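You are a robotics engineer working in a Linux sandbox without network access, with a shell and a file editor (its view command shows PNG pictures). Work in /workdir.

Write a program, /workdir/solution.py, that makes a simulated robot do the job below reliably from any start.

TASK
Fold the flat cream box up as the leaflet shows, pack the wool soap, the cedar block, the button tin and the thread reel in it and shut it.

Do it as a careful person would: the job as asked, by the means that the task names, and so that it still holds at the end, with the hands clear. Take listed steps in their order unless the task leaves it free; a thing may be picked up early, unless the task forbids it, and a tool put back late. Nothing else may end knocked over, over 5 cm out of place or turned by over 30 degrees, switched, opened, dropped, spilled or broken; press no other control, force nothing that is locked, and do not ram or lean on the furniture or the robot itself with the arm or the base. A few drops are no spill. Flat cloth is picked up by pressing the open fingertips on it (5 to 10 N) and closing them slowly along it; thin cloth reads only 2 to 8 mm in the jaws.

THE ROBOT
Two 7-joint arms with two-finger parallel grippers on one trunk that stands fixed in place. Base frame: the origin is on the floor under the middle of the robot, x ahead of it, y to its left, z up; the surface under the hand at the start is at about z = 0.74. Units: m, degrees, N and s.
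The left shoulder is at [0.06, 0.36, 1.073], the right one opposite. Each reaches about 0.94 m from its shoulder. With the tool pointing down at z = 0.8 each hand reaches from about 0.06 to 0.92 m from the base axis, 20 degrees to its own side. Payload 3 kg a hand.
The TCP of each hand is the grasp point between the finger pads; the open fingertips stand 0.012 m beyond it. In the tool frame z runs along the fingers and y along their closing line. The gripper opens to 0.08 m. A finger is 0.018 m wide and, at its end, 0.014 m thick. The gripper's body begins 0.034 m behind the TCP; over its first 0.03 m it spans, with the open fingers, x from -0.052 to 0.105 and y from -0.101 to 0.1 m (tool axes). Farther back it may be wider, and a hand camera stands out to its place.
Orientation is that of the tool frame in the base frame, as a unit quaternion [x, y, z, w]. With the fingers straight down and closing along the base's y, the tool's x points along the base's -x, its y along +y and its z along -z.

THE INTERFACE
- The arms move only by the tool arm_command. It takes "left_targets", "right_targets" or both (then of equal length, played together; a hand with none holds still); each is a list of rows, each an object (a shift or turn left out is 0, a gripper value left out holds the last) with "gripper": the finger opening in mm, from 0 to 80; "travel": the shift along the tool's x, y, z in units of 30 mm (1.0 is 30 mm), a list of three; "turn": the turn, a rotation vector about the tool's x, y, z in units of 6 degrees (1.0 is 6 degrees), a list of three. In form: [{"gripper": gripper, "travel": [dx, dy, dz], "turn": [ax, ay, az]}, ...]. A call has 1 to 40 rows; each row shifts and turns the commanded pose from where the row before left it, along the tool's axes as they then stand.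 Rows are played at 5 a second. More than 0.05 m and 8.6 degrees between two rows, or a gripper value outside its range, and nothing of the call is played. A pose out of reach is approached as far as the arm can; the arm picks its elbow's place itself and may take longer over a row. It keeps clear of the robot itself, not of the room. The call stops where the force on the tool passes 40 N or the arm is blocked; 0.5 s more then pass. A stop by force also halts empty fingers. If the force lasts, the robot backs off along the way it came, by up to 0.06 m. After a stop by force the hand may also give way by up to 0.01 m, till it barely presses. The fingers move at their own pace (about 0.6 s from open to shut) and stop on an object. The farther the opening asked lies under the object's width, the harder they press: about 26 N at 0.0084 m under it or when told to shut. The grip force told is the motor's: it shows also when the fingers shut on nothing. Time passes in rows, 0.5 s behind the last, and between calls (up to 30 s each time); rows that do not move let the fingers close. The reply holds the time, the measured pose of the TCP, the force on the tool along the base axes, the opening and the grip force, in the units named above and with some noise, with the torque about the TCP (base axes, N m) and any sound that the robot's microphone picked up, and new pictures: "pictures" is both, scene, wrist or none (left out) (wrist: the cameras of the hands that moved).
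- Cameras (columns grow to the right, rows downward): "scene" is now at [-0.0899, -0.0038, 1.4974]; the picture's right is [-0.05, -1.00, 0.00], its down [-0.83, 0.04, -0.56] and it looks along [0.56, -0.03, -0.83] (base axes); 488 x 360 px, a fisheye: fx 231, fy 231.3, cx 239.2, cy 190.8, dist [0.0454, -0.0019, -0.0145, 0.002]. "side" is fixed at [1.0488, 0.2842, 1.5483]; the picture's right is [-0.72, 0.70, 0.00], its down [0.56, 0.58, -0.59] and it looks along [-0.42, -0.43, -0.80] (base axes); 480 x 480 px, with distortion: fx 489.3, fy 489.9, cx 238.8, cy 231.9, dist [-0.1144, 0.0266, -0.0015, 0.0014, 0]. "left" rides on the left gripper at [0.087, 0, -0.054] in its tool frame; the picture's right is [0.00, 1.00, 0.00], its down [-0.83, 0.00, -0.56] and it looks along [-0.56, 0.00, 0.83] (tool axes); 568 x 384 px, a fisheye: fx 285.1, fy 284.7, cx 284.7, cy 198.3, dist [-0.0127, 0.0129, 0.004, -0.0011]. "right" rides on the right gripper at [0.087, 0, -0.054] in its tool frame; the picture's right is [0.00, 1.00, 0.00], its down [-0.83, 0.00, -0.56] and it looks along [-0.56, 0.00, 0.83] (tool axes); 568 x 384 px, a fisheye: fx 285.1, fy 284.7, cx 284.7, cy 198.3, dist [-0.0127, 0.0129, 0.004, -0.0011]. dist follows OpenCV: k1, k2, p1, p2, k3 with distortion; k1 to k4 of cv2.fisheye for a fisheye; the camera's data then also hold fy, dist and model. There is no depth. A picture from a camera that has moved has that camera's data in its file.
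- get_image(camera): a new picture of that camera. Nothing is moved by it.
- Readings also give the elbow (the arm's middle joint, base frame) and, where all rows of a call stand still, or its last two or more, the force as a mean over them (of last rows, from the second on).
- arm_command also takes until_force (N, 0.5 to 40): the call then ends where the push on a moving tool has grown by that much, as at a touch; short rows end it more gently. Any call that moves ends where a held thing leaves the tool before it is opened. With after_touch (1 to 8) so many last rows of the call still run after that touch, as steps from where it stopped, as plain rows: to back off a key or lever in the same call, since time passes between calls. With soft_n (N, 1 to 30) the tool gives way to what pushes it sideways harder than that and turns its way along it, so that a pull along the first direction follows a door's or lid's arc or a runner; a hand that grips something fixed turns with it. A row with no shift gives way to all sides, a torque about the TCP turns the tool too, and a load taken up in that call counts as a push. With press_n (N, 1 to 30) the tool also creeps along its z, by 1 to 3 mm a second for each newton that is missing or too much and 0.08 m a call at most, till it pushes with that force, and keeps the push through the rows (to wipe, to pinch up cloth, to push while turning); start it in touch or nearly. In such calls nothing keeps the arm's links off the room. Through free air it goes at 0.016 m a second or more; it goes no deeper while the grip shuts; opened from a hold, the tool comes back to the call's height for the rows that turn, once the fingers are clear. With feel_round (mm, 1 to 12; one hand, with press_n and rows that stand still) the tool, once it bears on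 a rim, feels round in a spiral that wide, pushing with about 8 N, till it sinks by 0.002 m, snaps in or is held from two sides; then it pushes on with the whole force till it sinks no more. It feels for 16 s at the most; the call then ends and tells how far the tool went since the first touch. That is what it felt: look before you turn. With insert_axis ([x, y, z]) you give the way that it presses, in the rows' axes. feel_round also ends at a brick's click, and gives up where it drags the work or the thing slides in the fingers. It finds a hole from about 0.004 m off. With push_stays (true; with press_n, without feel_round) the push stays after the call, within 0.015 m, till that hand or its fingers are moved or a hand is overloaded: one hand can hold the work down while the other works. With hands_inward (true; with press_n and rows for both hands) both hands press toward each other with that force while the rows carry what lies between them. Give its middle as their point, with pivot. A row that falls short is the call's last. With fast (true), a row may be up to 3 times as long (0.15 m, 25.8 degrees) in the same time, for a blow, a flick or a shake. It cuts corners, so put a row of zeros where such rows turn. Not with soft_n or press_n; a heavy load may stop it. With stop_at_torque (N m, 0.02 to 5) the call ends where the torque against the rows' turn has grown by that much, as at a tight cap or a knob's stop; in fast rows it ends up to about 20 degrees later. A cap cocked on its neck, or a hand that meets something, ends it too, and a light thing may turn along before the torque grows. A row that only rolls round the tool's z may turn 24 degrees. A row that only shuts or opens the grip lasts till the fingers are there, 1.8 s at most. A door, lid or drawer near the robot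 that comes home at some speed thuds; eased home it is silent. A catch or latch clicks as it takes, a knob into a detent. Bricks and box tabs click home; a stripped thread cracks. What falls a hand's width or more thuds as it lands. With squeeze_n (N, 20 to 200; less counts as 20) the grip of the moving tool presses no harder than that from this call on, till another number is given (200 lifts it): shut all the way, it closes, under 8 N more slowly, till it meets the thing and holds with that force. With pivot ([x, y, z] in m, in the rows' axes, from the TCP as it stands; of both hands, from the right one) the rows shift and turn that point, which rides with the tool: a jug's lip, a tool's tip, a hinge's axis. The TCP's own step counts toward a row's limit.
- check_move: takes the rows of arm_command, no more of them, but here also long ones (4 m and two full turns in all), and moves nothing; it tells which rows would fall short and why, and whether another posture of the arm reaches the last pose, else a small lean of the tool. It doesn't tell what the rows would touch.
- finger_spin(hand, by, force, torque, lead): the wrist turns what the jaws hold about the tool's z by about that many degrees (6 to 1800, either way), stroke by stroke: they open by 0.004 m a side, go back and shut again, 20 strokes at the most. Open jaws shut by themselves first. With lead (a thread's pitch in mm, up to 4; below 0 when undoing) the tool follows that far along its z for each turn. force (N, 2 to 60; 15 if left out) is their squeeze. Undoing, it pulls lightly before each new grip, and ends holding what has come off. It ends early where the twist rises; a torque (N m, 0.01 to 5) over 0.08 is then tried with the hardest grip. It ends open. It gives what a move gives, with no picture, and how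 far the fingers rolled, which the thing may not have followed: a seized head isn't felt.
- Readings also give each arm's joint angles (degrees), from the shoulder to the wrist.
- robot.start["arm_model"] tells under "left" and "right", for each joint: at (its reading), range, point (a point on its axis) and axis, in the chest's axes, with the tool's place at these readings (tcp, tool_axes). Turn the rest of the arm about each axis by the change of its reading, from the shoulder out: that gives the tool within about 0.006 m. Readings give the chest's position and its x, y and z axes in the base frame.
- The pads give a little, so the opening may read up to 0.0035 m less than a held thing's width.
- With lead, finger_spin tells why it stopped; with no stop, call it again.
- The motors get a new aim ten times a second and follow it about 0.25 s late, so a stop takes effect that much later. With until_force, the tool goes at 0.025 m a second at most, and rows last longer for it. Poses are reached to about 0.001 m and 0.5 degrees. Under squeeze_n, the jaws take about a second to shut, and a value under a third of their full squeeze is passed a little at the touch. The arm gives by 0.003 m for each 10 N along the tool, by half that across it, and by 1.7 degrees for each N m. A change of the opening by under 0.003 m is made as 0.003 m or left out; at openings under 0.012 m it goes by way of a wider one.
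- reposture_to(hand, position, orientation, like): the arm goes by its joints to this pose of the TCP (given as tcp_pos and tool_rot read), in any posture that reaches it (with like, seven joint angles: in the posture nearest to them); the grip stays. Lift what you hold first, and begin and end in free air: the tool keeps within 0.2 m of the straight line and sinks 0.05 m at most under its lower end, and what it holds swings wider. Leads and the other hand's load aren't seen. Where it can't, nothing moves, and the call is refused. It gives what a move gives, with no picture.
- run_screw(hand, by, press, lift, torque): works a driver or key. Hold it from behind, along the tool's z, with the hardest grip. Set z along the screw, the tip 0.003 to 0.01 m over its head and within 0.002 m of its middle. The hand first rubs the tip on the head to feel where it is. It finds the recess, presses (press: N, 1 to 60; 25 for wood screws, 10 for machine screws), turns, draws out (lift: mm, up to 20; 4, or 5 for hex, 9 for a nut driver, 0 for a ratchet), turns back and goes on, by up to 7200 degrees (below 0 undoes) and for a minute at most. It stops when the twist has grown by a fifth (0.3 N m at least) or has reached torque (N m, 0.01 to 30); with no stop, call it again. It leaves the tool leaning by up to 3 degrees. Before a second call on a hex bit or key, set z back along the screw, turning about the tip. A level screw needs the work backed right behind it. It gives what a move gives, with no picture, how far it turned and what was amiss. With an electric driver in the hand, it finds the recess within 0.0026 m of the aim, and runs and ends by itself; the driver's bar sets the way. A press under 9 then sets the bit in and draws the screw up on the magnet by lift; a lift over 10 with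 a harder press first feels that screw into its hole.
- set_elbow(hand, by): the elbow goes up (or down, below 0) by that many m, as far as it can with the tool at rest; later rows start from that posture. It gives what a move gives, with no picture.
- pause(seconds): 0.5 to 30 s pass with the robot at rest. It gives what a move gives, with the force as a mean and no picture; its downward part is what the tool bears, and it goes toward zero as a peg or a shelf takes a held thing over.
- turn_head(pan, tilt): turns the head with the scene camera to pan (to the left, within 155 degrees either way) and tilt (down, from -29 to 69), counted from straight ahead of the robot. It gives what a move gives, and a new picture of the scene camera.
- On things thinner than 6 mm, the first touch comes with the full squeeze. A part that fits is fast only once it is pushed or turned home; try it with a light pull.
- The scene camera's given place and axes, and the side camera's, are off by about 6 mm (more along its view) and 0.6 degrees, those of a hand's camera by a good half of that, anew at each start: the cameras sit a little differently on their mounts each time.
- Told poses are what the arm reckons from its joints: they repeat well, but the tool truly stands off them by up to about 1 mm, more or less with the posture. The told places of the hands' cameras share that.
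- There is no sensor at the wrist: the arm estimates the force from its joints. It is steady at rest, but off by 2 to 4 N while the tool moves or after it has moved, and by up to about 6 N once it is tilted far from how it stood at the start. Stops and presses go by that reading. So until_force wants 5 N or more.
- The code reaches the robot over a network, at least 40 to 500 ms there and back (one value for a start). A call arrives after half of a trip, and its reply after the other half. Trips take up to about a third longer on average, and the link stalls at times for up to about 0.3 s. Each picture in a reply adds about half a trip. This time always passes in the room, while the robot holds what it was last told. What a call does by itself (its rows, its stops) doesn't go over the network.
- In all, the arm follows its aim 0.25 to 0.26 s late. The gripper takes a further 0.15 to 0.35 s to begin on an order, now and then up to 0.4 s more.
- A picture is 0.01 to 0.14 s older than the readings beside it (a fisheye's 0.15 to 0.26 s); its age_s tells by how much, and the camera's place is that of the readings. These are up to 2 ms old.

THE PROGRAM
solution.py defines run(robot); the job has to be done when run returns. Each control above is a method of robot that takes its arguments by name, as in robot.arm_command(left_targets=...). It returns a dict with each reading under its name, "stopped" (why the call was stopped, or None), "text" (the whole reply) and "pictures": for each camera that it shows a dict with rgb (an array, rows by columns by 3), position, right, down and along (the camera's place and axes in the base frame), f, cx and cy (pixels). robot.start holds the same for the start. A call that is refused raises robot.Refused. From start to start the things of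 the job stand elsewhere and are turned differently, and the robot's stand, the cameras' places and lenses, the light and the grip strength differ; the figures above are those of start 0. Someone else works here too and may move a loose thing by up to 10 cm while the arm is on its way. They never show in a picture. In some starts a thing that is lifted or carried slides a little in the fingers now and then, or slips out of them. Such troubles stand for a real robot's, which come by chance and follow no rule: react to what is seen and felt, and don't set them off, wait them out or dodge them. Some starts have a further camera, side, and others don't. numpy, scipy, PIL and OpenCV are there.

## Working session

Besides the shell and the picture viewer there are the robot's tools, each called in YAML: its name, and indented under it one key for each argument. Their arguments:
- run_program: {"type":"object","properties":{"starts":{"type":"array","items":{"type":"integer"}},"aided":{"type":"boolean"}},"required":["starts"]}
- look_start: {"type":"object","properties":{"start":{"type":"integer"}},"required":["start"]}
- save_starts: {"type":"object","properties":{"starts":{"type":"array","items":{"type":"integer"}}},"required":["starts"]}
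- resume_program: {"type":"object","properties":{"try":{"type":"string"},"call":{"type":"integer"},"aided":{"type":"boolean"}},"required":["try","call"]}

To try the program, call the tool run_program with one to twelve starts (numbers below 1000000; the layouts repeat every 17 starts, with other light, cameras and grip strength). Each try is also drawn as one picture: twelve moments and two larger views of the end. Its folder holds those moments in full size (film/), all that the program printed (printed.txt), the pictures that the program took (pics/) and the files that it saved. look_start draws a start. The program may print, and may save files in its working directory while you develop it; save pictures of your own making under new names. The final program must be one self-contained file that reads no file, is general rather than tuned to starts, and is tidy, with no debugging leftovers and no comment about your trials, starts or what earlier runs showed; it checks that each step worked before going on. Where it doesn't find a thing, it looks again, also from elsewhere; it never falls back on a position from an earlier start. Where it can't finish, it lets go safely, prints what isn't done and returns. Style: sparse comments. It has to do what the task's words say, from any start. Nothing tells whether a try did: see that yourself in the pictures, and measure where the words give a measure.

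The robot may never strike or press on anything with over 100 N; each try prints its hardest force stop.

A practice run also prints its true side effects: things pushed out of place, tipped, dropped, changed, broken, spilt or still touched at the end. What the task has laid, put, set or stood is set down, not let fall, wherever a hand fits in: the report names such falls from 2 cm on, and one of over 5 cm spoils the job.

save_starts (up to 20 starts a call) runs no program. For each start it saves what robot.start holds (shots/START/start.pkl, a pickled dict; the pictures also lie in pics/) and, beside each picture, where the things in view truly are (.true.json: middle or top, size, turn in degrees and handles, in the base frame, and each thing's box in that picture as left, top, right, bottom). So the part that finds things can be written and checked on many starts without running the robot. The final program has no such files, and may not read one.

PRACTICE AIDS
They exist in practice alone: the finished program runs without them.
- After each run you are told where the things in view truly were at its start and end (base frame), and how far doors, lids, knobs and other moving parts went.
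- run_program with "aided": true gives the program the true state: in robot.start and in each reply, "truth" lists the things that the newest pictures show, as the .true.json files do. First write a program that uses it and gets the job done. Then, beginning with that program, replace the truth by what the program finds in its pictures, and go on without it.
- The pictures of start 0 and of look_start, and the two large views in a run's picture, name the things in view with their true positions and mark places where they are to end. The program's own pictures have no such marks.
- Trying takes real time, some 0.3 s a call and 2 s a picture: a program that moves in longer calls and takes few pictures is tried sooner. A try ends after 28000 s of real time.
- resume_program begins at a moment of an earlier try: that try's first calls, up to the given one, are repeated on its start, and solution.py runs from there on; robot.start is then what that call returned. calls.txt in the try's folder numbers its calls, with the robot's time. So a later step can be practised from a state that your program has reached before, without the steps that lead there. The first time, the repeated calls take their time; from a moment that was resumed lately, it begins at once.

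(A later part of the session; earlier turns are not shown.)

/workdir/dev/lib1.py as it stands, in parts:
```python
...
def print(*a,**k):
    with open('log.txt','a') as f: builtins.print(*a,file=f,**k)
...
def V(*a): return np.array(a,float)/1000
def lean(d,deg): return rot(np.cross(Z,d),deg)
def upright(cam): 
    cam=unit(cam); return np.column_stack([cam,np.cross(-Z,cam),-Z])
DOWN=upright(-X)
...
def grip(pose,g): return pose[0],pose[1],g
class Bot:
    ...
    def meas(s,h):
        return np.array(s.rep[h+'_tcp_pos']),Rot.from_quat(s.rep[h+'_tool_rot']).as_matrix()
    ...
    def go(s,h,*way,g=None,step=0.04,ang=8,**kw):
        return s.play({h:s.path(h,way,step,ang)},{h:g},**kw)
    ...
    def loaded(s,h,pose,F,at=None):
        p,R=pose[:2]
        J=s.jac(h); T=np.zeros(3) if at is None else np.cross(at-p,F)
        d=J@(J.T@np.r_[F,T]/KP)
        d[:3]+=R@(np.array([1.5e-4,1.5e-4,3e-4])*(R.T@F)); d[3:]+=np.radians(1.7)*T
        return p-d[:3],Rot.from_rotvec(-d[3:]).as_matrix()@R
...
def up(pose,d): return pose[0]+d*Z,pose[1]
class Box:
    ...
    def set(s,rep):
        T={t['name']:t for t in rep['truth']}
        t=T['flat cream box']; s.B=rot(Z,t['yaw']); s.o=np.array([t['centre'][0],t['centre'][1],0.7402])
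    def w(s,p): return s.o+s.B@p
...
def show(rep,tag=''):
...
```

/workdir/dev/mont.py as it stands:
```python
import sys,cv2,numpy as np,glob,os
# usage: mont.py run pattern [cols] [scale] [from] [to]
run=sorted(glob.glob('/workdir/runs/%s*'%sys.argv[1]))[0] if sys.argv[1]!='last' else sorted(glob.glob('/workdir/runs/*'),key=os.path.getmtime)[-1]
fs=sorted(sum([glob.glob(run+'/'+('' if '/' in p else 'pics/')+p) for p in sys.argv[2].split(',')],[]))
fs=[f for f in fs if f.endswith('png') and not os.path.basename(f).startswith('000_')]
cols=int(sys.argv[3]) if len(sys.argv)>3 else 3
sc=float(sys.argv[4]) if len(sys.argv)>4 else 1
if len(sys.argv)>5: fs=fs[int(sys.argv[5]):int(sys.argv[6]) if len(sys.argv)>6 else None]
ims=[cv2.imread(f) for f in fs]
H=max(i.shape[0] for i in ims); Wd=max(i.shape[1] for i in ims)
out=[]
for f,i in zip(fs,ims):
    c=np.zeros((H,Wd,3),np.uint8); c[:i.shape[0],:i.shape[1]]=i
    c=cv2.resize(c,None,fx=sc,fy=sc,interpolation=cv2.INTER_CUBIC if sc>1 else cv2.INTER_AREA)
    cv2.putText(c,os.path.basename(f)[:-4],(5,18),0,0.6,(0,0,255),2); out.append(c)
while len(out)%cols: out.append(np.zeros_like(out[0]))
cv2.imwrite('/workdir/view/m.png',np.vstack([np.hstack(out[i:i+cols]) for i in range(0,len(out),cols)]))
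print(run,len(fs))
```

```bash
cd /workdir; cat $(ls -dt runs/*|head -1)/log.txt | cut -c1-250; python3 dev/mont.py last '*right.png,*side.png' 4 0.75
```

```text
pressed r t 7.0 err [ 2.7  1.8 10.8] [ 0.2 -1.2 -0. ] F [0.0, -2.4, 24.0] g 0.0794 0.1 
rocked | box=[0.599, -0.02, 0.741] -175.0 t0, Rside=8.1
 r t 10.3 err [3.5 1.5 8.3] [ 0.3 -1.4  0.3] F [-3.8, 0.5, 19.2] g 0.0536 0.0 
55 58.93846068948925 24.221260291712163
released | box=[0.606, -0.019, 0.742] -176.0 t0, Rside=8.1
 r t 12.6 err [ 1.1 -0.3 -0.2] [ 0.2  0.  -0.1] F [0.3, -0.2, -0.7] g 0.0798 0.0 
pressed r t 14.1 err [1.3 0.4 3.3] [ 0.3 -0.6 -0. ] F [-4.4, -1.0, 11.4] g 0.0794 0.1 
closed | box=[0.633, -0.014, 0.741] -176.0 t0, Rside=11.9
 r t 26.7 err [1.5 2.  6.8] [ 0.2 -0.9  0.2] F [-3.8, -0.9, 16.6] g 0.0217 25.5 
over | box=[0.634, -0.014, 0.742] -175.0 t0, Rside=3.9
 r t 28.4 err [0.6 0.1 0.2] [0.  0.2 0.3] F [0.0, 1.3, 4.2] g 0.0 19.8 
done | box=[0.651, -0.015, 0.742] -176.0 t0, Rside=6.5, front=0.7
 r t 31.3 err [ 0.2 -0.2 -0.8] [-0.2 -0.   0.1] F [0.5, 1.0, 2.2] g 0.0301 0.0 
pressed r t 35.6 err [ 3.   1.5 12.8] [-0.1  0.3  0.3] F [-2.8, -2.7, 20.1] g 0.0801 0.0 
rocked | box=[0.646, -0.016, 0.741] -176.0 t0, Rside=6.6, front=0.6
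 r t 38.9 err [ 1.3  1.2 10.5] [0.1 0.5 0.1] F [1.1, 0.7, 17.6] g 0.0536 0.0 
55 58.93846068948925 24.221260291712163
released | box=[0.636, -0.017, 0.742] -175.0 t0, Rside=6.6, front=0.6
 r t 41.2 err [ 0.2 -0.2 -0.7] [-0.   0.2  0.1] F [0.3, 0.8, 1.4] g 0.0798 0.1 
pressed r t 42.9 err [1.  0.5 4.1] [-0.1  0.2  0.1] F [0.9, -0.5, 9.0] g 0.0798 0.0 
closed | box=[0.642, -0.016, 0.741] -175.0 t0, Rside=6.6
 r t 45.8 err [0.7 0.6 4.8] [-0.  -0.1  0.2] F [-1.7, 0.1, 12.1] g 0.0 18.3 
over | box=[0.643, -0.016, 0.742] -175.0 t0, Rside=6.6
 r t 47.5 err [ 0.2 -0.2  0.4] [-0.1  0.1  0.2] F [0.5, 1.1, 2.1] g 0.0 18.4 
done | box=[0.633, -0.017, 0.742] -175.0 t0, Rside=6.6
 r t 50.0 err [ 0.3  0.3 -0.8] [-0.1  0.1  0.3] F [2.1, 1.1, -0.4] g 0.0301 0.0 
 | box=[0.633, -0.017, 0.742] -175.0 t0, Rside=6.6
/workdir/runs/014_start0 11
```

View /workdir/view/m.png

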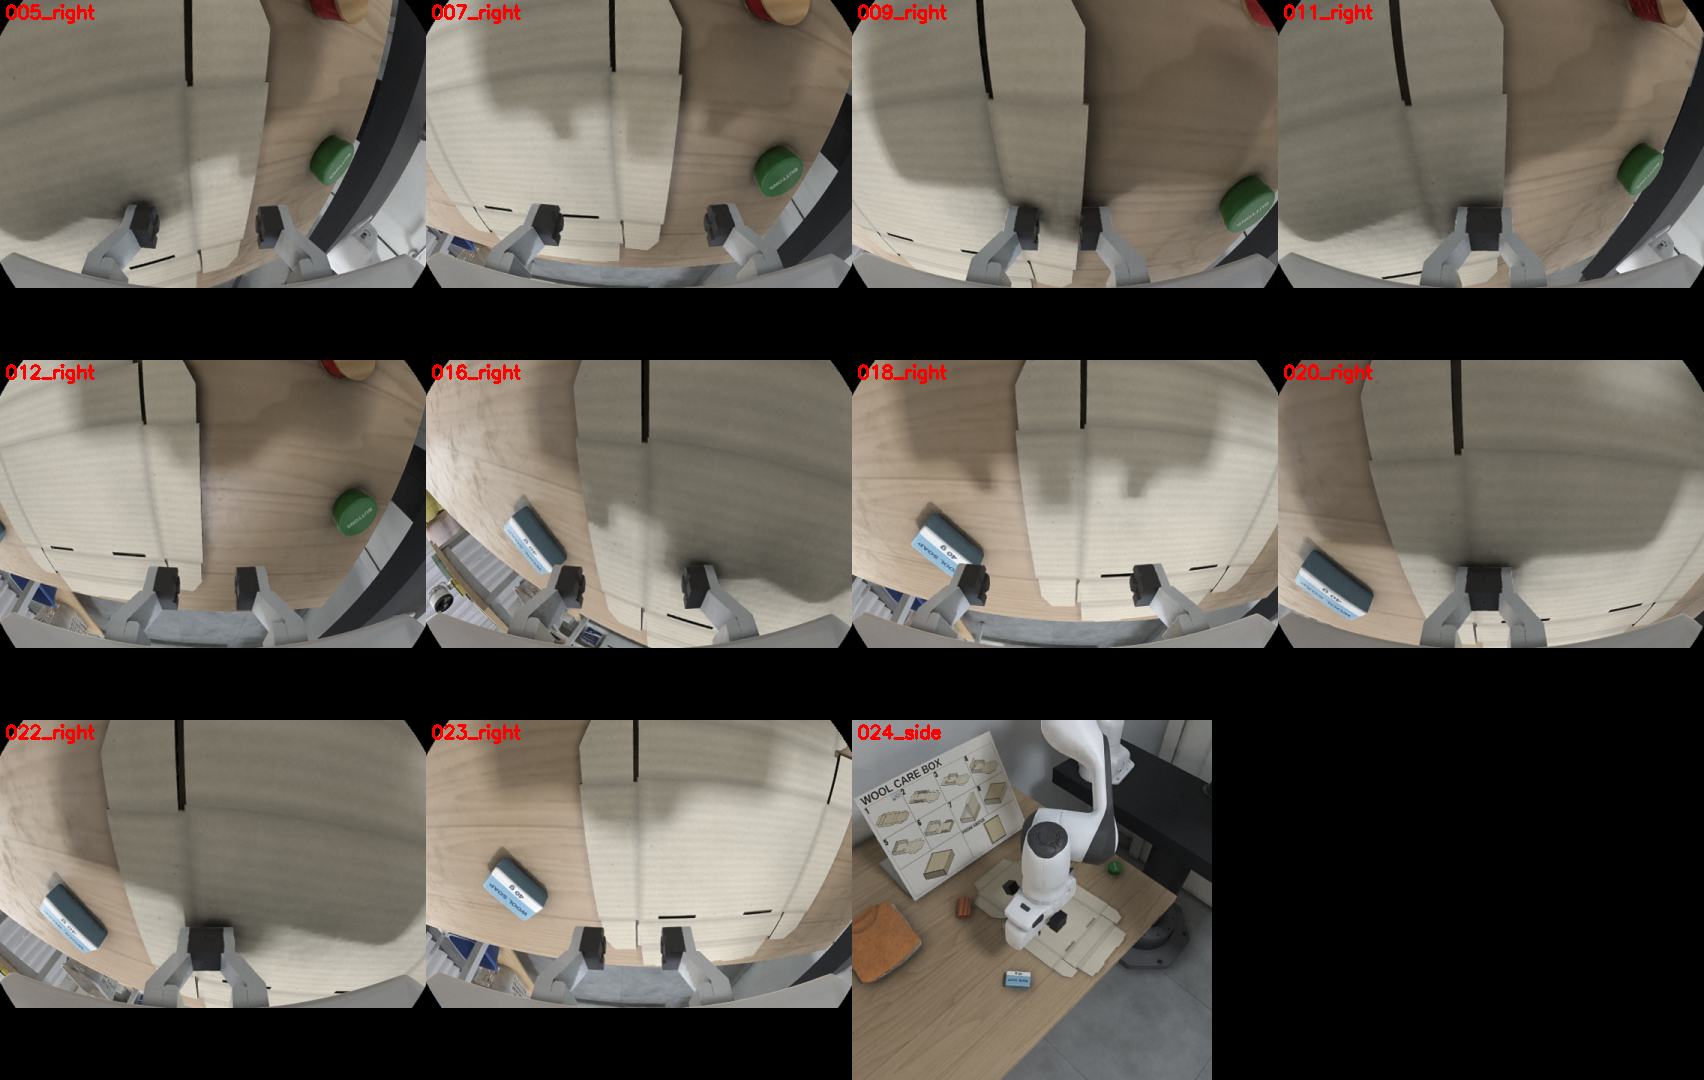

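```bash
cd /workdir/dev; cat > f3.py <<'E'
def ang(rep,name):
    for t in rep.get('truth',[]):
        if t['name']=='flat cream box '+name: return t['now']
def rock(b,box,h,cam,hinge,out,L,name,top=55,n=3,N=27,F=14,watch=0,bias=0,at=66,**kw):
    R0=upright(cam); sy=np.sign(R0[:,1]@out)
    def pose(u,z,phi,y):
        return box.pose(hinge+out*u/1000+Z*z/1000,lean(out,-phi)@R0,V(0,sy*y,12))
    def press(P,n,u): return b.loaded(h,P,n*Z,box.w(hinge+out*u/1000))
    def log(tag):
        p,R=b.meas(h); g=b.rep[h+'_opening']*1000; o=box.B@out
        f=lambda y:(lambda q:np.round([q@o*1000,q[2]*1000],1))(p+R@V(0,sy*y,12)-box.w(hinge))
        T=[t for t in b.rep['truth'] if t['name']=='flat cream box']
        print(f"{name} {tag} t={b.rep['clock']} A{f(-g/2-12)}{f(-g/2)} B{f(g/2)} phi={np.degrees(np.arcsin(sy*R[2,1])):.1f} g={g:.1f} f={b.rep[h+'_finger_force']} F={b.rep[h+'_force']} T={b.rep[h+'_torque']} ang={ang(b.rep,name)}",T and np.round((np.array(T[0]['centre'])-box.o)@o*1000))
    P=pose(L+4.5,0,-2.2-bias,40)
    b.go(h,up(P,0.07),up(P,0.012),g=80,pictures='wrist'); log('above')
    b.go(h,up(P,0.002),press(P,N,L-at),step=0.005); log('pressed')
    g0=74; gc=g0-F/2.6; P=press(pose(L,0,-2.2-bias,g0/2),N,L-at)
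    b.go(h,grip(P,gc),P); log('closed')
    way=[]; last=gc
    for k in range(1,n+1):
        t=np.radians(top*k/n); a=g0-L-4*k/n*top/55
        E=np.array([L*np.cos(t)+1.2*np.sin(t),1.5+L*np.sin(t)-1.2*np.cos(t)])
        d=E-np.array([-a-12,3]); g=np.hypot(*d)-12; phi=np.degrees(np.arctan2(d[1],d[0]))
        Q=press(pose(E[0],E[1],phi,g/2),N,-a-12)
        if g-F/2.6<last-2.5: last=min(last-3,g-F/2.6); Q=grip(Q,last)
        way.append(Q)
    b.go(h,*way,ang=25,**kw); log('rocked')
    for k in range(watch): b.r.pause(seconds=0.5); b.rep=b.r.pause(seconds=0.5); log('wait')
    Q=pose(E[0],E[1]+1,phi,g/2)
    r=b.go(h,Q,grip(up(Q,0.002),80),up(Q,0.004),up(Q,0.004),up(pose(0,3,0,0),0.045),pictures='wrist'); log('released')
    box.set(r)
def run(robot):
    b=Bot(robot); box=Box(robot.start)
    b.go('left',(V(500,380,1100),DOWN))
    h='right'
    rock(b,box,h,Y,V(81.3,0,0),X,38.2,'right side',top=12,n=1,watch=3)
    rock(b,box,h,Y,V(81.3,0,0),X,38.2,'right side',top=55,n=4)
    rock(b,box,h,Y,V(-81.3,0,0),-X,38.2,'left side',top=12,n=1,watch=3,at=40)
    rock(b,box,h,Y,V(-81.3,0,0),-X,38.2,'left side',top=55,n=2,at=50,fast=True)
    show(robot.get_image(camera='side'))
E
cat lib1.py f3.py > ../solution.py
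```

```text
(no output)
```

run_program:
  starts: [0]
  aided: true

```text
start 0: the program ran to its end; ended at 49 s after 34 calls; force stops 3, the hardest at 44 N; side effects: none; picture: runs/015_start0/film.png
truly, at the start (base frame, m): flat cream box middle [0.593, -0.021, 0.741], turned -175.0 degrees; wool soap middle [0.826, 0.025, 0.749], turned -48.0 degrees; flat cream box inside top [0.593, -0.022, 0.743], turned -175.0 degrees; cedar block middle [0.783, -0.215, 0.749], turned -140.0 degrees; button tin middle [0.395, -0.03, 0.749], turned 49.0 degrees; thread reel middle [0.446, -0.148, 0.75], turned 32.0 degrees; flat cream box right lid wing middle [0.518, -0.198, 0.741], turned to 0.0 degrees (shut 90.0, open 0.0); flat cream box lid flap middle [0.615, -0.264, 0.741], turned to 0.0 degrees (shut 90.0, open 0.0); box leaflet middle [0.661, -0.431, 0.873], turned -180.0 degrees; flat cream box lid middle [0.608, -0.187, 0.741], turned to -0.0 degrees (shut 90.0, open 0.0); flat cream box right back ear middle [0.501, -0.115, 0.741], turned to 0.0 degrees (shut 90.0, open 0.0); flat cream box back wall middle [0.601, -0.107, 0.741], turned to -0.0 degrees (shut 90.0, open 0.0); flat cream box inner wall middle [0.581, 0.11, 0.741], turned to 0.0 degrees (shut 90.0, open 0.0); flat cream box left lid wing middle [0.7, -0.182, 0.741], turned to 0.0 degrees (shut 90.0, open 0.0); flat cream box right side middle [0.492, -0.03, 0.741], turned to 0.0 degrees (shut 90.0, open 0.0); flat cream box wall top middle [0.583, 0.088, 0.741], turned to -0.0 degrees (shut 90.0, open 0.0)
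truly, at the end (base frame, m): flat cream box middle [0.601, -0.022, 0.742], turned -176.0 degrees; wool soap middle [0.826, 0.025, 0.749], turned -48.0 degrees; flat cream box inside top [0.602, -0.024, 0.743], turned -176.0 degrees; cedar block middle [0.783, -0.215, 0.749], turned -140.0 degrees; button tin middle [0.395, -0.03, 0.749], turned 49.0 degrees; thread reel middle [0.446, -0.148, 0.75], turned 32.0 degrees; flat cream box left side middle [0.702, -0.015, 0.742], turned to 0.7 degrees (shut 90.0, open 0.0); flat cream box left back ear middle [0.708, -0.1, 0.742], turned to 0.2 degrees (shut 90.0, open 0.0); flat cream box left front ear middle [0.695, 0.073, 0.742], turned to 0.1 degrees (shut 90.0, open 0.0); flat cream box front wall middle [0.595, 0.064, 0.742], turned to 0.2 degrees (shut 90.0, open 0.0); flat cream box back wall middle [0.608, -0.108, 0.742], turned to -0.0 degrees (shut 90.0, open 0.0); flat cream box wall top middle [0.593, 0.087, 0.742], turned to -0.0 degrees (shut 90.0, open 0.0); flat cream box inner wall middle [0.591, 0.109, 0.742], turned to -0.0 degrees (shut 90.0, open 0.0); flat cream box left lid wing middle [0.705, -0.185, 0.742], turned to 0.0 degrees (shut 90.0, open 0.0); flat cream box right side middle [0.501, -0.03, 0.742], turned to 0.4 degrees (shut 90.0, open 0.0); flat cream box lid middle [0.614, -0.189, 0.742], turned to 0.0 degrees (shut 90.0, open 0.0)
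truly, parts that move: flat cream box right lid wing turns from 90 (shut) to 0 (open) degrees: 0 at the start, 0 to 0 on the way, 0 at the end; flat cream box lid flap turns from 90 (shut) to 0 (open) degrees: 0 at the start, 0 to 0 on the way, 0 at the end; flat cream box lid turns from 90 (shut) to 0 (open) degrees: -0 at the start, -0 to -0 on the way, 0 at the end; flat cream box right back ear turns from 90 (shut) to 0 (open) degrees: 0 at the start, 0 to 0.1 on the way, 0.1 at the end; flat cream box back wall turns from 90 (shut) to 0 (open) degrees: -0 at the start, -0 to -0 on the way, -0 at the end; flat cream box inner wall turns from 90 (shut) to 0 (open) degrees: 0 at the start, 0 to 0 on the way, -0 at the end; flat cream box left lid wing turns from 90 (shut) to 0 (open) degrees: 0 at the start, 0 to 0 on the way, 0 at the end; flat cream box right side turns from 90 (shut) to 0 (open) degrees: 0 at the start, 0 to 1.3 on the way, 0.4 at the end
```

```bash
cd /workdir; cat $(ls -dt runs/*|head -1)/log.txt | cut -c1-250
```

```text
right side above t=5.2 A[-49.2  14.7][-37.2  14.3] B[42.9 11.5] phi=-2.0 g=80.1 f=0.1 F=[0.7, 0.5, 2.1] T=[-0.03, 0.15, -0.18] ang=0.0 0.0
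right side pressed t=7.1 A[-49.4   3. ][-37.4   2.6] B[42.   0.4] phi=-1.6 g=79.4 f=0.1 F=[1.4, -2.7, 25.0] T=[0.04, 0.1, -0.03] ang=0.0 0.0
right side closed t=9.0 A[-46.9   3. ][-34.9   2.6] B[39.3  0.6] phi=-1.6 g=74.2 f=15.3 F=[-4.4, -3.2, 26.6] T=[0.0, -0.08, -0.03] ang=-0.0 1.0
STOP stopped in row 1 (right hand): the force on the tool passed its limit at 44 N (the readings are from after the stop); the commanded pose is now the me []
right side rocked t=9.9 A[-50.1   3.3][-38.1   3.2] B[41.3  2. ] phi=-0.8 g=79.4 f=1.2 F=[1.0, 2.0, 2.4] T=[-0.24, 0.13, 0.05] ang=1.3 -8.0
right side wait t=12.1 A[-47.4   3.1][-35.4   3. ] B[38.4  2.2] phi=-0.6 g=73.8 f=0.1 F=[-0.5, 0.6, 4.4] T=[-0.22, -0.03, 0.03] ang=1.3 -7.0
right side wait t=14.4 A[-47.6   3.1][-35.6   3. ] B[38.6  2.2] phi=-0.6 g=74.2 f=0.1 F=[-0.5, 0.8, 4.2] T=[-0.21, -0.04, 0.03] ang=1.3 -7.0
right side wait t=16.6 A[-47.6   3.1][-35.6   3. ] B[38.6  2.2] phi=-0.6 g=74.2 f=0.2 F=[-0.6, 0.9, 4.2] T=[-0.23, -0.05, 0.02] ang=1.3 -8.0
right side released t=18.3 A[-52.3  46.6][-40.3  46.6] B[39.8 46.8] phi=0.1 g=80.1 f=0.0 F=[-0.5, 1.4, 0.3] T=[-0.08, 0.03, -0.09] ang=1.3 -7.0
right side above t=19.7 A[-49.3  15.3][-37.4  14.9] B[42.7 12.3] phi=-1.9 g=80.1 f=0.1 F=[-0.6, 0.7, 2.5] T=[-0.07, 0.03, 0.01] ang=1.3 0.0
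right side pressed t=21.5 A[-48.9   3.2][-36.9   2.8] B[42.2  0.6] phi=-1.6 g=79.1 f=0.1 F=[-4.2, -0.7, 26.9] T=[-0.34, -0.24, 0.02] ang=1.3 0.0
right side closed t=23.1 A[-47.6   2.9][-35.6   2.5] B[37.8  0.5] phi=-1.6 g=73.5 f=13.5 F=[-4.9, 0.7, 26.3] T=[-0.34, -0.46, 0.01] ang=0.6 -1.0
STOP stopped in row 2 (right hand): the force on the tool passed its limit at 40 N (the readings are from after the stop); the commanded pose is now the me []
right side rocked t=24.1 A[-47.7   3.3][-35.8   3.7] B[34.9  5.9] phi=1.8 g=70.7 f=2.2 F=[-0.9, 1.8, 1.9] T=[-0.2, -0.13, -0.05] ang=0.4 -7.0
right side released t=26.5 A[-51.5  47.5][-39.5  47.5] B[40.6 47.5] phi=-0.0 g=80.1 f=0.1 F=[-0.3, -0.8, 2.1] T=[0.13, 0.13, -0.25] ang=0.4 -10.0
left side above t=28.6 A[-49.9  15. ][-37.9  14.5] B[42.2 11.3] phi=-2.3 g=80.1 f=0.0 F=[1.4, -0.7, 1.6] T=[0.14, 0.16, -0.05] ang=0.1 0.0
left side pressed t=30.5 A[-49.    2.8][-37.    2.5] B[42.4  0.3] phi=-1.5 g=79.4 f=0.1 F=[-2.6, -3.0, 25.4] T=[0.01, 0.14, 0.02] ang=0.1 0.0
left side closed t=31.6 A[-44.1   3.2][-32.1   2.8] B[38.2  0.6] phi=-1.8 g=70.3 f=4.1 F=[2.4, -1.4, 25.1] T=[0.05, 0.1, -0.02] ang=-0.0 -1.0
left side rocked t=32.4 A[-44.   2.][-32.    2.9] B[35.6  8.3] phi=4.5 g=67.9 f=0.0 F=[1.9, 1.3, 22.6] T=[-0.05, 0.94, -0.16] ang=0.7 -1.0
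left side wait t=34.6 A[-44.   2.][-32.    2.9] B[35.7  8.1] phi=4.4 g=67.9 f=0.0 F=[2.0, 1.2, 22.6] T=[-0.06, 0.93, -0.12] ang=0.7 -1.0
left side wait t=36.9 A[-44.1   2. ][-32.1   2.9] B[35.6  8.1] phi=4.4 g=67.9 f=0.0 F=[2.0, 1.2, 22.5] T=[-0.06, 0.92, -0.13] ang=0.7 -1.0
left side wait t=39.1 A[-44.1   2. ][-32.1   2.9] B[35.6  8.1] phi=4.4 g=67.9 f=0.0 F=[1.9, 1.1, 22.6] T=[-0.04, 0.92, -0.14] ang=0.7 -1.0
left side released t=40.8 A[-53.1  46.2][-41.1  46.1] B[38.7 45.7] phi=-0.3 g=79.8 f=0.1 F=[0.1, -0.1, 1.6] T=[-0.06, 0.11, 0.06] ang=0.7 -2.0
left side above t=42.0 A[-49.7  14.9][-37.7  14.4] B[42. 11.] phi=-2.4 g=79.8 f=0.0 F=[0.3, 0.8, 1.9] T=[-0.03, 0.07, -0.08] ang=0.7 0.0
left side pressed t=43.9 A[-49.5   3.1][-37.5   2.8] B[41.5  0.6] phi=-1.5 g=79.1 f=0.1 F=[-3.5, -0.3, 26.2] T=[-0.13, 0.06, 0.06] ang=0.7 0.0
STOP stopped in row 2 (right hand): the force on the tool passed its limit at 40 N (the readings are from after the stop); the commanded pose is now the me []
left side closed t=45.0 A[-44.6   3.5][-32.6   3.1] B[35.7  0.7] phi=-2.0 g=68.3 f=0.5 F=[0.0, 0.3, 3.7] T=[-0.06, 0.31, 0.03] ang=0.7 -4.0
left side rocked t=46.5 A[-41.4   1.8][-30.4   6.7] B[19.7 29.2] phi=24.1 g=54.9 f=0.0 F=[-1.0, -0.3, 18.2] T=[0.15, 1.02, -0.25] ang=0.7 1.0
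left side released t=48.6 A[-51.8  48.2][-39.8  48.2] B[40. 48.] phi=-0.1 g=79.8 f=0.0 F=[0.0, -0.2, 0.6] T=[0.02, -0.06, -0.16] ang=0.7 -7.0
 | box=[0.601, -0.022, 0.742] -176.0 t0, Lside=0.7
```

```bash
cd /workdir/dev; cat > f3.py <<'E'
def ang(rep,name):
    for t in rep.get('truth',[]):
        if t['name']=='flat cream box '+name: return t['now']
def rock(b,box,h,cam,hinge,out,L,name,top=55,n=3,N=24,F=14,each=0,slide=4,**kw):
    R0=upright(cam); sy=np.sign(R0[:,1]@out)
    def pose(u,z,phi,y):
        return box.pose(hinge+out*u/1000+Z*z/1000,lean(out,-phi)@R0,V(0,sy*y,12))
    def press(P,n,u): return b.loaded(h,P,n*Z,box.w(hinge+out*u/1000))
    def log(tag):
        p,R=b.meas(h); g=b.rep[h+'_opening']*1000; o=box.B@out
        f=lambda y:(lambda q:np.round([q@o*1000,q[2]*1000],1))(p+R@V(0,sy*y,12)-box.w(hinge))
        T=[t for t in b.rep['truth'] if t['name']=='flat cream box']
        print(f"{name[:7]} {tag} t={b.rep['clock']} A{f(-g/2-12)} B{f(g/2)} phi={np.degrees(np.arcsin(sy*R[2,1])):.1f} g={g:.1f} f={b.rep[h+'_finger_force']} F={b.rep[h+'_force']} ang={ang(b.rep,name)}",T and np.round((np.array(T[0]['centre'])-box.o)@o*1000))
    edge=lambda t:np.array([L*np.cos(t)+1.5*np.sin(t),1.5+L*np.sin(t)-1.5*np.cos(t)])
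    P=pose(L+4.5,0,-2.0,40)
    b.go(h,up(P,0.07),up(P,0.012),g=80,pictures='wrist')
    t0=np.radians(ang(b.rep,name)); E=edge(t0); s=E[1]
    P=pose(E[0]+4.5,0,-2.0,40)
    b.go(h,up(P,0.002),press(P,N,E[0]-68),step=0.005); log('pressed')
    g0=74; gc=g0-F/2.6; P=press(pose(E[0],0,-2.0,g0/2),N,E[0]-68)
    b.go(h,grip(P,gc),P); log('closed')
    way=[]; last=gc; a0=g0-E[0]
    for k in range(1,n+1):
        E=edge(t0+(np.radians(top)-t0)*k/n); a=a0-slide*k/n
        d=E-np.array([-a-12,3]); g=np.sqrt(d@d-s*s)-12; phi=np.degrees(np.arctan2(d[1],d[0])-np.arctan2(s,g+12))
        Q=press(pose(-a-12,3,phi,-g/2-12),N,-a-12)
        if g-F/2.6<last-2: last=min(last-3,g-F/2.6); Q=grip(Q,last)
        way.append(Q)
        if each and k%each==0 and k<n: b.go(h,*way); way=[]; log('%.0f'%(np.degrees(t0)+(top-np.degrees(t0))*k/n))
    b.go(h,*way,ang=25,**kw); log('rocked')
    Q=pose(-a-12,3.5,phi,-g/2-12)
    r=b.go(h,Q,grip(up(Q,0.002),80),up(Q,0.004),up(Q,0.004),up(pose(0,3,0,0),0.045),pictures='wrist'); log('released')
    box.set(r)
def run(robot):
    b=Bot(robot); box=Box(robot.start)
    b.go('left',(V(500,380,1100),DOWN))
    h='right'
    rock(b,box,h,Y,V(81.3,0,0),X,38.2,'right side',top=30,n=6,each=1,slide=6)
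    rock(b,box,h,Y,V(81.3,0,0),X,38.2,'right side',top=60,n=10,each=2,slide=8)
    rock(b,box,h,Y,V(-81.3,0,0),-X,38.2,'left side',top=30,n=4)
    rock(b,box,h,Y,V(-81.3,0,0),-X,38.2,'left side',top=60,n=6)
    show(robot.get_image(camera='side'))
E
cat lib1.py f3.py > ../solution.py
```

```text
(no output)
```

run_program:
  starts: [0]
  aided: true

```text
start 0: the program ran to its end; ended at 49 s after 31 calls; force stops 1, the hardest at 46 N; side effects: none; picture: runs/016_start0/film.png
truly, at the start (base frame, m): flat cream box middle [0.593, -0.021, 0.741], turned -175.0 degrees; wool soap middle [0.826, 0.025, 0.749], turned -48.0 degrees; flat cream box inside top [0.593, -0.022, 0.743], turned -175.0 degrees; cedar block middle [0.783, -0.215, 0.749], turned -140.0 degrees; button tin middle [0.395, -0.03, 0.749], turned 49.0 degrees; thread reel middle [0.446, -0.148, 0.75], turned 32.0 degrees; flat cream box right lid wing middle [0.518, -0.198, 0.741], turned to 0.0 degrees (shut 90.0, open 0.0); flat cream box lid flap middle [0.615, -0.264, 0.741], turned to 0.0 degrees (shut 90.0, open 0.0); box leaflet middle [0.661, -0.431, 0.873], turned -180.0 degrees; flat cream box lid middle [0.608, -0.187, 0.741], turned to -0.0 degrees (shut 90.0, open 0.0); flat cream box right back ear middle [0.501, -0.115, 0.741], turned to 0.0 degrees (shut 90.0, open 0.0); flat cream box back wall middle [0.601, -0.107, 0.741], turned to -0.0 degrees (shut 90.0, open 0.0); flat cream box inner wall middle [0.581, 0.11, 0.741], turned to 0.0 degrees (shut 90.0, open 0.0); flat cream box left lid wing middle [0.7, -0.182, 0.741], turned to 0.0 degrees (shut 90.0, open 0.0); flat cream box right side middle [0.492, -0.03, 0.741], turned to 0.0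 degrees (shut 90.0, open 0.0); flat cream box wall top middle [0.583, 0.088, 0.741], turned to -0.0 degrees (shut 90.0, open 0.0)
truly, at the end (base frame, m): flat cream box middle [0.587, -0.021, 0.742], turned -174.0 degrees; wool soap middle [0.826, 0.025, 0.749], turned -48.0 degrees; flat cream box inside top [0.587, -0.023, 0.743], turned -174.0 degrees; cedar block middle [0.783, -0.215, 0.749], turned -140.0 degrees; button tin middle [0.395, -0.03, 0.749], turned 49.0 degrees; thread reel middle [0.446, -0.148, 0.75], turned 32.0 degrees; flat cream box left side middle [0.687, -0.011, 0.743], turned to 4.8 degrees (shut 90.0, open 0.0); flat cream box left back ear middle [0.696, -0.096, 0.743], turned to 0.1 degrees (shut 90.0, open 0.0); flat cream box left front ear middle [0.678, 0.076, 0.743], turned to 0.2 degrees (shut 90.0, open 0.0); flat cream box back wall middle [0.596, -0.107, 0.742], turned to -0.0 degrees (shut 90.0, open 0.0); flat cream box front wall middle [0.578, 0.065, 0.742], turned to 0.3 degrees (shut 90.0, open 0.0); flat cream box wall top middle [0.576, 0.088, 0.742], turned to -0.0 degrees (shut 90.0, open 0.0); flat cream box inner wall middle [0.573, 0.11, 0.742], turned to -0.0 degrees (shut 90.0, open 0.0); flat cream box left lid wing middle [0.695, -0.18, 0.742], turned to 0.0 degrees (shut 90.0, open 0.0); flat cream box lid middle [0.604, -0.187, 0.742], turned to 0.0 degrees (shut 90.0, open 0.0); flat cream box right side middle [0.486, -0.031, 0.742], turned to 1.0 degrees (shut 90.0, open 0.0)
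truly, parts that move: flat cream box right lid wing turns from 90 (shut) to 0 (open) degrees: 0 at the start, 0 to 0 on the way, 0 at the end; flat cream box lid flap turns from 90 (shut) to 0 (open) degrees: 0 at the start, 0 to 0 on the way, 0 at the end; flat cream box lid turns from 90 (shut) to 0 (open) degrees: -0 at the start, -0 to -0 on the way, 0 at the end; flat cream box right back ear turns from 90 (shut) to 0 (open) degrees: 0 at the start, 0 to 0.1 on the way, 0.1 at the end; flat cream box back wall turns from 90 (shut) to 0 (open) degrees: -0 at the start, -0 to -0 on the way, -0 at the end; flat cream box inner wall turns from 90 (shut) to 0 (open) degrees: 0 at the start, 0 to 0 on the way, -0 at the end; flat cream box left lid wing turns from 90 (shut) to 0 (open) degrees: 0 at the start, 0 to 0 on the way, 0 at the end; flat cream box right side turns from 90 (shut) to 0 (open) degrees: 0 at the start, 0 to 3.9 on the way, 1 at the end
```

```bash
cd /workdir; cat $(ls -dt runs/*|head -1)/log.txt | cut -c1-250
```

```text
right s pressed t=7.1 A[-49.4   3. ] B[41.9  0.4] phi=-1.6 g=79.4 f=0.1 F=[-0.7, -2.3, 22.7] ang=0.0 0.0
right s closed t=9.0 A[-46.8   2.9] B[38.7  0.6] phi=-1.5 g=73.5 f=12.6 F=[-4.0, -2.5, 23.9] ang=-0.0 0.0
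right s 5 t=9.8 A[-46.9   2.7] B[38.6  3.4] phi=0.5 g=73.5 f=12.5 F=[-4.7, -2.2, 23.8] ang=3.9 0.0
right s 10 t=11.4 A[-41.9   2.3] B[34.8  6.2] phi=2.9 g=64.8 f=0.2 F=[-0.5, -0.9, 21.1] ang=0.4 0.0
right s 15 t=12.2 A[-42.2   1.9] B[34.6  8.9] phi=5.3 g=65.1 f=0.1 F=[1.0, 0.0, 20.2] ang=0.4 0.0
right s 20 t=13.6 A[-41.5   1.8] B[31.8 11.8] phi=7.8 g=61.9 f=0.1 F=[2.7, 1.3, 18.0] ang=0.4 1.0
right s 25 t=14.4 A[-41.5   1.9] B[31.2 14.9] phi=10.2 g=61.9 f=0.1 F=[1.9, 1.9, 16.2] ang=0.4 1.0
right s rocked t=15.7 A[-40.4   1.7] B[28.8 17.1] phi=12.5 g=58.8 f=0.0 F=[3.3, 1.4, 16.3] ang=0.4 2.0
right s released t=17.6 A[-52.2  47.7] B[39.9 47.7] phi=-0.0 g=80.1 f=0.0 F=[-1.1, -0.5, 0.6] ang=0.4 4.0
right s pressed t=20.8 A[-49.    3.1] B[42.   0.5] phi=-1.6 g=79.1 f=0.1 F=[-2.4, -0.5, 23.2] ang=0.4 0.0
right s closed t=22.4 A[-46.5   3.1] B[39.6  0.5] phi=-1.7 g=74.2 f=15.6 F=[-5.8, -0.3, 24.2] ang=0.0 1.0
STOP stopped in row 2 (right hand): the force on the tool passed its limit at 46 N (the readings are from after the stop); the commanded pose is now the me []
right s 12 t=23.4 A[-50.4   3. ] B[41.7  2.3] phi=-0.5 g=80.1 f=0.1 F=[0.4, 0.2, 3.9] ang=1.1 -5.0
right s 24 t=24.6 A[-47.1   1.6] B[37.3 15.6] phi=9.4 g=73.5 f=0.0 F=[0.6, 1.8, 19.7] ang=1.1 -5.0
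right s 36 t=26.1 A[-43.2   2. ] B[27.9 21.1] phi=15.1 g=61.6 f=0.5 F=[4.9, 2.0, 16.2] ang=1.1 -1.0
right s 48 t=27.7 A[-39.6   2.3] B[22.2 26. ] phi=20.9 g=54.2 f=0.1 F=[4.6, 2.0, 16.0] ang=1.1 2.0
right s rocked t=29.2 A[-38.1   2.6] B[16.9 31.2] phi=27.4 g=50.0 f=0.0 F=[4.8, 0.9, 14.9] ang=1.1 4.0
right s released t=31.4 A[-52.   47.4] B[40.1 47.8] phi=0.2 g=80.1 f=0.1 F=[0.2, -0.6, 2.2] ang=1.1 -7.0
left si pressed t=35.4 A[-49.3   3.2] B[42.8  0.6] phi=-1.6 g=80.1 f=0.0 F=[-3.5, -4.0, 20.8] ang=0.3 0.0
left si closed t=36.9 A[-45.8   3.1] B[40.   0.7] phi=-1.6 g=73.8 f=13.1 F=[2.1, -1.0, 18.7] ang=0.3 1.0
left si rocked t=38.3 A[-41.5   1.4] B[30.8 16.8] phi=12.0 g=61.9 f=0.0 F=[0.1, -2.5, 18.4] ang=0.8 -2.0
left si released t=40.2 A[-52.4  46.7] B[39.7 46.5] phi=-0.1 g=80.1 f=0.0 F=[-0.3, 2.1, 0.4] ang=0.8 -2.0
left si pressed t=43.4 A[-49.1   3.2] B[42.7  0.6] phi=-1.6 g=79.8 f=0.1 F=[0.9, -2.2, 22.8] ang=0.8 0.0
left si closed t=44.5 A[-45.9   3.1] B[37.5  0.8] phi=-1.6 g=71.4 f=7.1 F=[3.2, 0.5, 22.1] ang=1.3 -1.0
left si rocked t=46.3 A[-40.3   2.2] B[17.5 30. ] phi=25.6 g=52.2 f=0.0 F=[1.5, -1.1, 14.5] ang=4.8 4.0
left si released t=48.5 A[-52.2  47.2] B[39.9 46.5] phi=-0.4 g=80.1 f=0.1 F=[0.1, 0.2, 0.6] ang=4.8 -7.0
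 | box=[0.587, -0.021, 0.742] -174.0 t0, Lside=4.8, Rside=1.0
```

```bash
cd /workdir/dev; cat > f3.py <<'E'
def ang(rep,name):
    for t in rep.get('truth',[]):
        if t['name']=='flat cream box '+name: return t['now']
def rock(b,box,h,cam,hinge,out,L,name,top=55,n=3,N=24,F=12,each=0,drag=0,g0=74,wait=(),**kw):
    R0=upright(cam); sy=np.sign(R0[:,1]@out)
    def pose(u,z,phi,y):
        return box.pose(hinge+out*u/1000+Z*z/1000,lean(out,-phi)@R0,V(0,sy*y,12))
    def press(P,n,u): return b.loaded(h,P,n*Z,box.w(hinge+out*u/1000))
    def log(tag):
        p,R=b.meas(h); g=b.rep[h+'_opening']*1000; o=box.B@out
        f=lambda y:(lambda q:np.round([q@o*1000,q[2]*1000],1))(p+R@V(0,sy*y,12)-box.w(hinge))
        T=[t for t in b.rep['truth'] if t['name']=='flat cream box']
        a=ang(b.rep,name)
        print(f"{name[:7]} {tag} t={b.rep['clock']} A{f(-g/2-12)} B{f(g/2)} phi={np.degrees(np.arcsin(sy*R[2,1])):.1f} g={g:.1f} f={b.rep[h+'_finger_force']} F={b.rep[h+'_force']} ang={a} top-B={edge(np.radians(a))[1]+3*np.cos(np.radians(a))-f(g/2)[1]:.1f}",T and np.round((np.array(T[0]['centre'])-box.o)@o*1000))
    edge=lambda t:np.array([L*np.cos(t)+1.5*np.sin(t),1.5+L*np.sin(t)-1.5*np.cos(t)])
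    p0=-np.degrees(2.3/g0)-0.3
    P=pose(L+4.5,0,p0,g0/2+3)
    b.go(h,up(P,0.07),up(P,0.012),g=g0+6,pictures='wrist')
    t0=np.radians(ang(b.rep,name)); E=edge(t0); s=E[1]
    P=pose(E[0]+4.5,0,p0,g0/2+3)
    b.go(h,up(P,0.002),press(P,N,E[0]-g0+5),step=0.005); log('pressed')
    gc=g0-F/2.6; P=press(pose(E[0],0,p0,g0/2),N,E[0]-g0+5)
    b.go(h,grip(P,gc),P); log('closed')
    way=[]; a0=g0-E[0]
    for k in range(1,n+1):
        E=edge(t0+(np.radians(top)-t0)*k/n); a=a0+drag*k/n
        d=E-np.array([-a0-12,3]); g=np.sqrt(d@d-s*s)-12; phi=np.degrees(np.arctan2(d[1],d[0])-np.arctan2(s,g+12))
        Q=press(pose(-a-12,3,phi,-g/2-12),N,-a-12)
        way.append(Q)
        if each and k%each==0 and k<n: b.go(h,*way); way=[]; log('%.0f'%(np.degrees(t0)+(top-np.degrees(t0))*k/n))
        if k in wait: b.rep=b.r.pause(seconds=2); log('wait')
    b.go(h,*way,ang=25,**kw); log('rocked')
    Q=pose(-a-12,3.5,phi,-g/2-12)
    r=b.go(h,Q,grip(up(Q,0.002),80),up(Q,0.004),up(Q,0.004),up(pose(0,3,0,0),0.045),pictures='wrist'); log('released')
    box.set(r)
def run(robot):
    b=Bot(robot); box=Box(robot.start)
    b.go('left',(V(500,380,1100),DOWN))
    h='right'
    rock(b,box,h,Y,V(81.3,0,0),X,38.2,'right side',top=30,n=6,each=1,wait=(1,2,3))
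    rock(b,box,h,Y,V(-81.3,0,0),-X,38.2,'left side',top=35,n=7,each=1,drag=12,g0=55)
    show(robot.get_image(camera='side'))
E
cat lib1.py f3.py > ../solution.py
```

```text
(no output)
```

run_program:
  starts: [0]
  aided: true

```text
start 0: the program ran to its end; ended at 38 s after 26 calls; force stops 1, the hardest at 40 N; side effects: none; picture: runs/017_start0/film.png
truly, at the start (base frame, m): flat cream box middle [0.593, -0.021, 0.741], turned -175.0 degrees; wool soap middle [0.826, 0.025, 0.749], turned -48.0 degrees; flat cream box inside top [0.593, -0.022, 0.743], turned -175.0 degrees; cedar block middle [0.783, -0.215, 0.749], turned -140.0 degrees; button tin middle [0.395, -0.03, 0.749], turned 49.0 degrees; thread reel middle [0.446, -0.148, 0.75], turned 32.0 degrees; flat cream box right lid wing middle [0.518, -0.198, 0.741], turned to 0.0 degrees (shut 90.0, open 0.0); flat cream box lid flap middle [0.615, -0.264, 0.741], turned to 0.0 degrees (shut 90.0, open 0.0); box leaflet middle [0.661, -0.431, 0.873], turned -180.0 degrees; flat cream box lid middle [0.608, -0.187, 0.741], turned to -0.0 degrees (shut 90.0, open 0.0); flat cream box right back ear middle [0.501, -0.115, 0.741], turned to 0.0 degrees (shut 90.0, open 0.0); flat cream box back wall middle [0.601, -0.107, 0.741], turned to -0.0 degrees (shut 90.0, open 0.0); flat cream box inner wall middle [0.581, 0.11, 0.741], turned to 0.0 degrees (shut 90.0, open 0.0); flat cream box left lid wing middle [0.7, -0.182, 0.741], turned to 0.0 degrees (shut 90.0, open 0.0); flat cream box right side middle [0.492, -0.03, 0.741], turned to 0.0 degrees (shut 90.0, open 0.0); flat cream box wall top middle [0.583, 0.088, 0.741], turned to -0.0 degrees (shut 90.0,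 open 0.0)
truly, at the end (base frame, m): flat cream box middle [0.574, -0.023, 0.742], turned -174.0 degrees; wool soap middle [0.826, 0.025, 0.749], turned -48.0 degrees; flat cream box inside top [0.574, -0.025, 0.743], turned -174.0 degrees; cedar block middle [0.783, -0.215, 0.749], turned -140.0 degrees; button tin middle [0.395, -0.03, 0.749], turned 49.0 degrees; thread reel middle [0.446, -0.148, 0.75], turned 32.0 degrees; flat cream box left side middle [0.675, -0.013, 0.742], turned to 0.0 degrees (shut 90.0, open 0.0); flat cream box left back ear middle [0.683, -0.098, 0.742], turned to 0.2 degrees (shut 90.0, open 0.0); flat cream box left front ear middle [0.666, 0.074, 0.742], turned to 0.0 degrees (shut 90.0, open 0.0); flat cream box front wall middle [0.565, 0.063, 0.742], turned to 0.6 degrees (shut 90.0, open 0.0); flat cream box back wall middle [0.583, -0.109, 0.741], turned to -0.0 degrees (shut 90.0, open 0.0); flat cream box wall top middle [0.563, 0.085, 0.742], turned to -0.0 degrees (shut 90.0, open 0.0); flat cream box inner wall middle [0.561, 0.108, 0.742], turned to -0.0 degrees (shut 90.0, open 0.0); flat cream box left lid wing middle [0.682, -0.183, 0.742], turned to 0.0 degrees (shut 90.0, open 0.0); flat cream box lid middle [0.591, -0.19, 0.742], turned to 0.0 degrees (shut 90.0, open 0.0); flat cream box right side middle [0.473, -0.033, 0.742], turned to 1.1 degrees (shut 90.0, open 0.0)
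truly, parts that move: flat cream box right lid wing turns from 90 (shut) to 0 (open) degrees: 0 at the start, 0 to 0 on the way, 0 at the end; flat cream box lid flap turns from 90 (shut) to 0 (open) degrees: 0 at the start, 0 to 0 on the way, 0 at the end; flat cream box lid turns from 90 (shut) to 0 (open) degrees: -0 at the start, -0.1 to -0 on the way, 0 at the end; flat cream box right back ear turns from 90 (shut) to 0 (open) degrees: 0 at the start, 0 to 0 on the way, 0 at the end; flat cream box back wall turns from 90 (shut) to 0 (open) degrees: -0 at the start, -0 to -0 on the way, -0 at the end; flat cream box inner wall turns from 90 (shut) to 0 (open) degrees: 0 at the start, 0 to 0 on the way, -0 at the end; flat cream box left lid wing turns from 90 (shut) to 0 (open) degrees: 0 at the start, 0 to 0 on the way, 0 at the end; flat cream box right side turns from 90 (shut) to 0 (open) degrees: 0 at the start, 0 to 1.1 on the way, 1.1 at the end
```

```bash
cd /workdir; cat $(ls -dt runs/*|head -1)/log.txt | cut -c1-250
```

```text
right s pressed t=7.1 A[-48.9   3. ] B[42.5  0.4] phi=-1.6 g=79.4 f=0.1 F=[-1.0, -2.3, 22.8] ang=0.0 top-B=2.6 0.0
right s closed t=9.0 A[-46.8   2.9] B[39.7  0.6] phi=-1.5 g=74.5 f=12.7 F=[-4.1, -3.0, 24.3] ang=-0.0 top-B=2.4 1.0
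STOP stopped in row 1 (right hand): the force on the tool passed its limit at 40 N (the readings are from after the stop); the commanded pose is now the me []
right s 5 t=10.0 A[-49.1   3.3] B[40.2  2.2] phi=-0.7 g=77.3 f=0.0 F=[0.0, 2.2, 1.5] ang=1.1 top-B=1.5 -3.0
right s wait t=12.6 A[-48.    3.1] B[38.9  2.4] phi=-0.5 g=74.9 f=0.2 F=[0.0, 1.7, 2.2] ang=1.1 top-B=1.3 -3.0
right s 10 t=13.4 A[-48.   2.] B[38.1  6.9] phi=3.3 g=74.2 f=0.1 F=[-2.3, -1.1, 21.2] ang=1.1 top-B=-3.2 -3.0
right s wait t=16.1 A[-47.9   2.1] B[38.1  6.7] phi=3.0 g=74.2 f=0.0 F=[-2.3, -1.1, 20.6] ang=1.1 top-B=-3.0 -3.0
right s 15 t=16.9 A[-48.2   2. ] B[37.6 10.2] phi=5.4 g=74.2 f=0.0 F=[-1.5, -1.3, 19.4] ang=1.1 top-B=-6.5 -4.0
right s wait t=19.5 A[-48.1   2. ] B[37.7 10.2] phi=5.4 g=74.2 f=0.1 F=[-1.3, -1.3, 18.8] ang=1.1 top-B=-6.5 -4.0
right s 20 t=20.4 A[-48.1   1.8] B[36.9 13.2] phi=7.6 g=73.8 f=0.1 F=[-3.2, -0.9, 20.5] ang=1.1 top-B=-9.5 -4.0
right s 25 t=21.2 A[-48.    1.5] B[36.2 16.2] phi=9.8 g=73.5 f=0.1 F=[-3.7, -1.7, 20.8] ang=1.1 top-B=-12.5 -4.0
right s rocked t=22.0 A[-48.    1.7] B[35.6 19.4] phi=11.9 g=73.5 f=0.0 F=[-3.5, -1.1, 19.5] ang=1.1 top-B=-15.7 -4.0
right s released t=23.8 A[-52.1  47.4] B[39.7 47.9] phi=0.3 g=79.8 f=0.2 F=[-0.1, 1.8, 0.2] ang=1.1 top-B=-44.2 -6.0
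left si pressed t=27.9 A[-29.4   2.8] B[43.1  0.4] phi=-1.9 g=60.5 f=0.0 F=[-2.0, -4.0, 23.3] ang=0.0 top-B=2.6 0.0
left si closed t=29.6 A[-25.9   3. ] B[40.2  0.5] phi=-2.2 g=54.2 f=9.4 F=[2.7, -1.0, 21.6] ang=-0.0 top-B=2.5 1.0
left si 5 t=30.4 A[-26.3   2.8] B[37.5  3.8] phi=0.9 g=51.8 f=3.2 F=[7.3, 0.0, 19.0] ang=3.9 top-B=1.8 -2.0
left si 10 t=31.3 A[-27.7   2.4] B[35.6  6.1] phi=3.4 g=51.4 f=2.8 F=[7.5, 1.5, 20.3] ang=7.1 top-B=1.6 -3.0
left si 15 t=32.1 A[-28.6   1.9] B[32.3  8.9] phi=6.5 g=49.3 f=0.1 F=[7.5, 1.4, 20.1] ang=0.0 top-B=-5.9 -4.0
left si 20 t=32.9 A[-30.3   1.8] B[30.  11.6] phi=9.3 g=49.0 f=0.1 F=[8.0, 0.1, 18.8] ang=0.0 top-B=-8.6 -6.0
left si 25 t=33.8 A[-31.9   1.7] B[27.3 14.5] phi=12.2 g=48.6 f=0.1 F=[6.6, 0.1, 18.0] ang=0.0 top-B=-11.5 -7.0
left si 30 t=34.6 A[-33.6   2. ] B[24.9 17.7] phi=15.1 g=48.6 f=0.1 F=[6.5, 0.8, 16.0] ang=0.0 top-B=-14.7 -9.0
left si rocked t=35.4 A[-35.8   2. ] B[21.8 20.9] phi=18.2 g=48.6 f=0.1 F=[6.9, 1.4, 17.2] ang=0.0 top-B=-17.9 -11.0
left si released t=37.4 A[-52.1  47.1] B[39.7 46.4] phi=-0.4 g=79.8 f=0.0 F=[-1.3, 0.2, 0.9] ang=0.0 top-B=-43.4 -25.0
 | box=[0.574, -0.023, 0.742] -174.0 t0, Rside=1.1, front=0.6
```

```bash
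cd /workdir; python3 dev/mont.py 013 'film/03*,film/05*,film/08*,film/09*' 2 1; python3 - <<'E'
import cv2
print(cv2.imread('/workdir/view/m.png').shape)
E
```

```text
/workdir/runs/013_start0 4
(800, 1280, 3)
```

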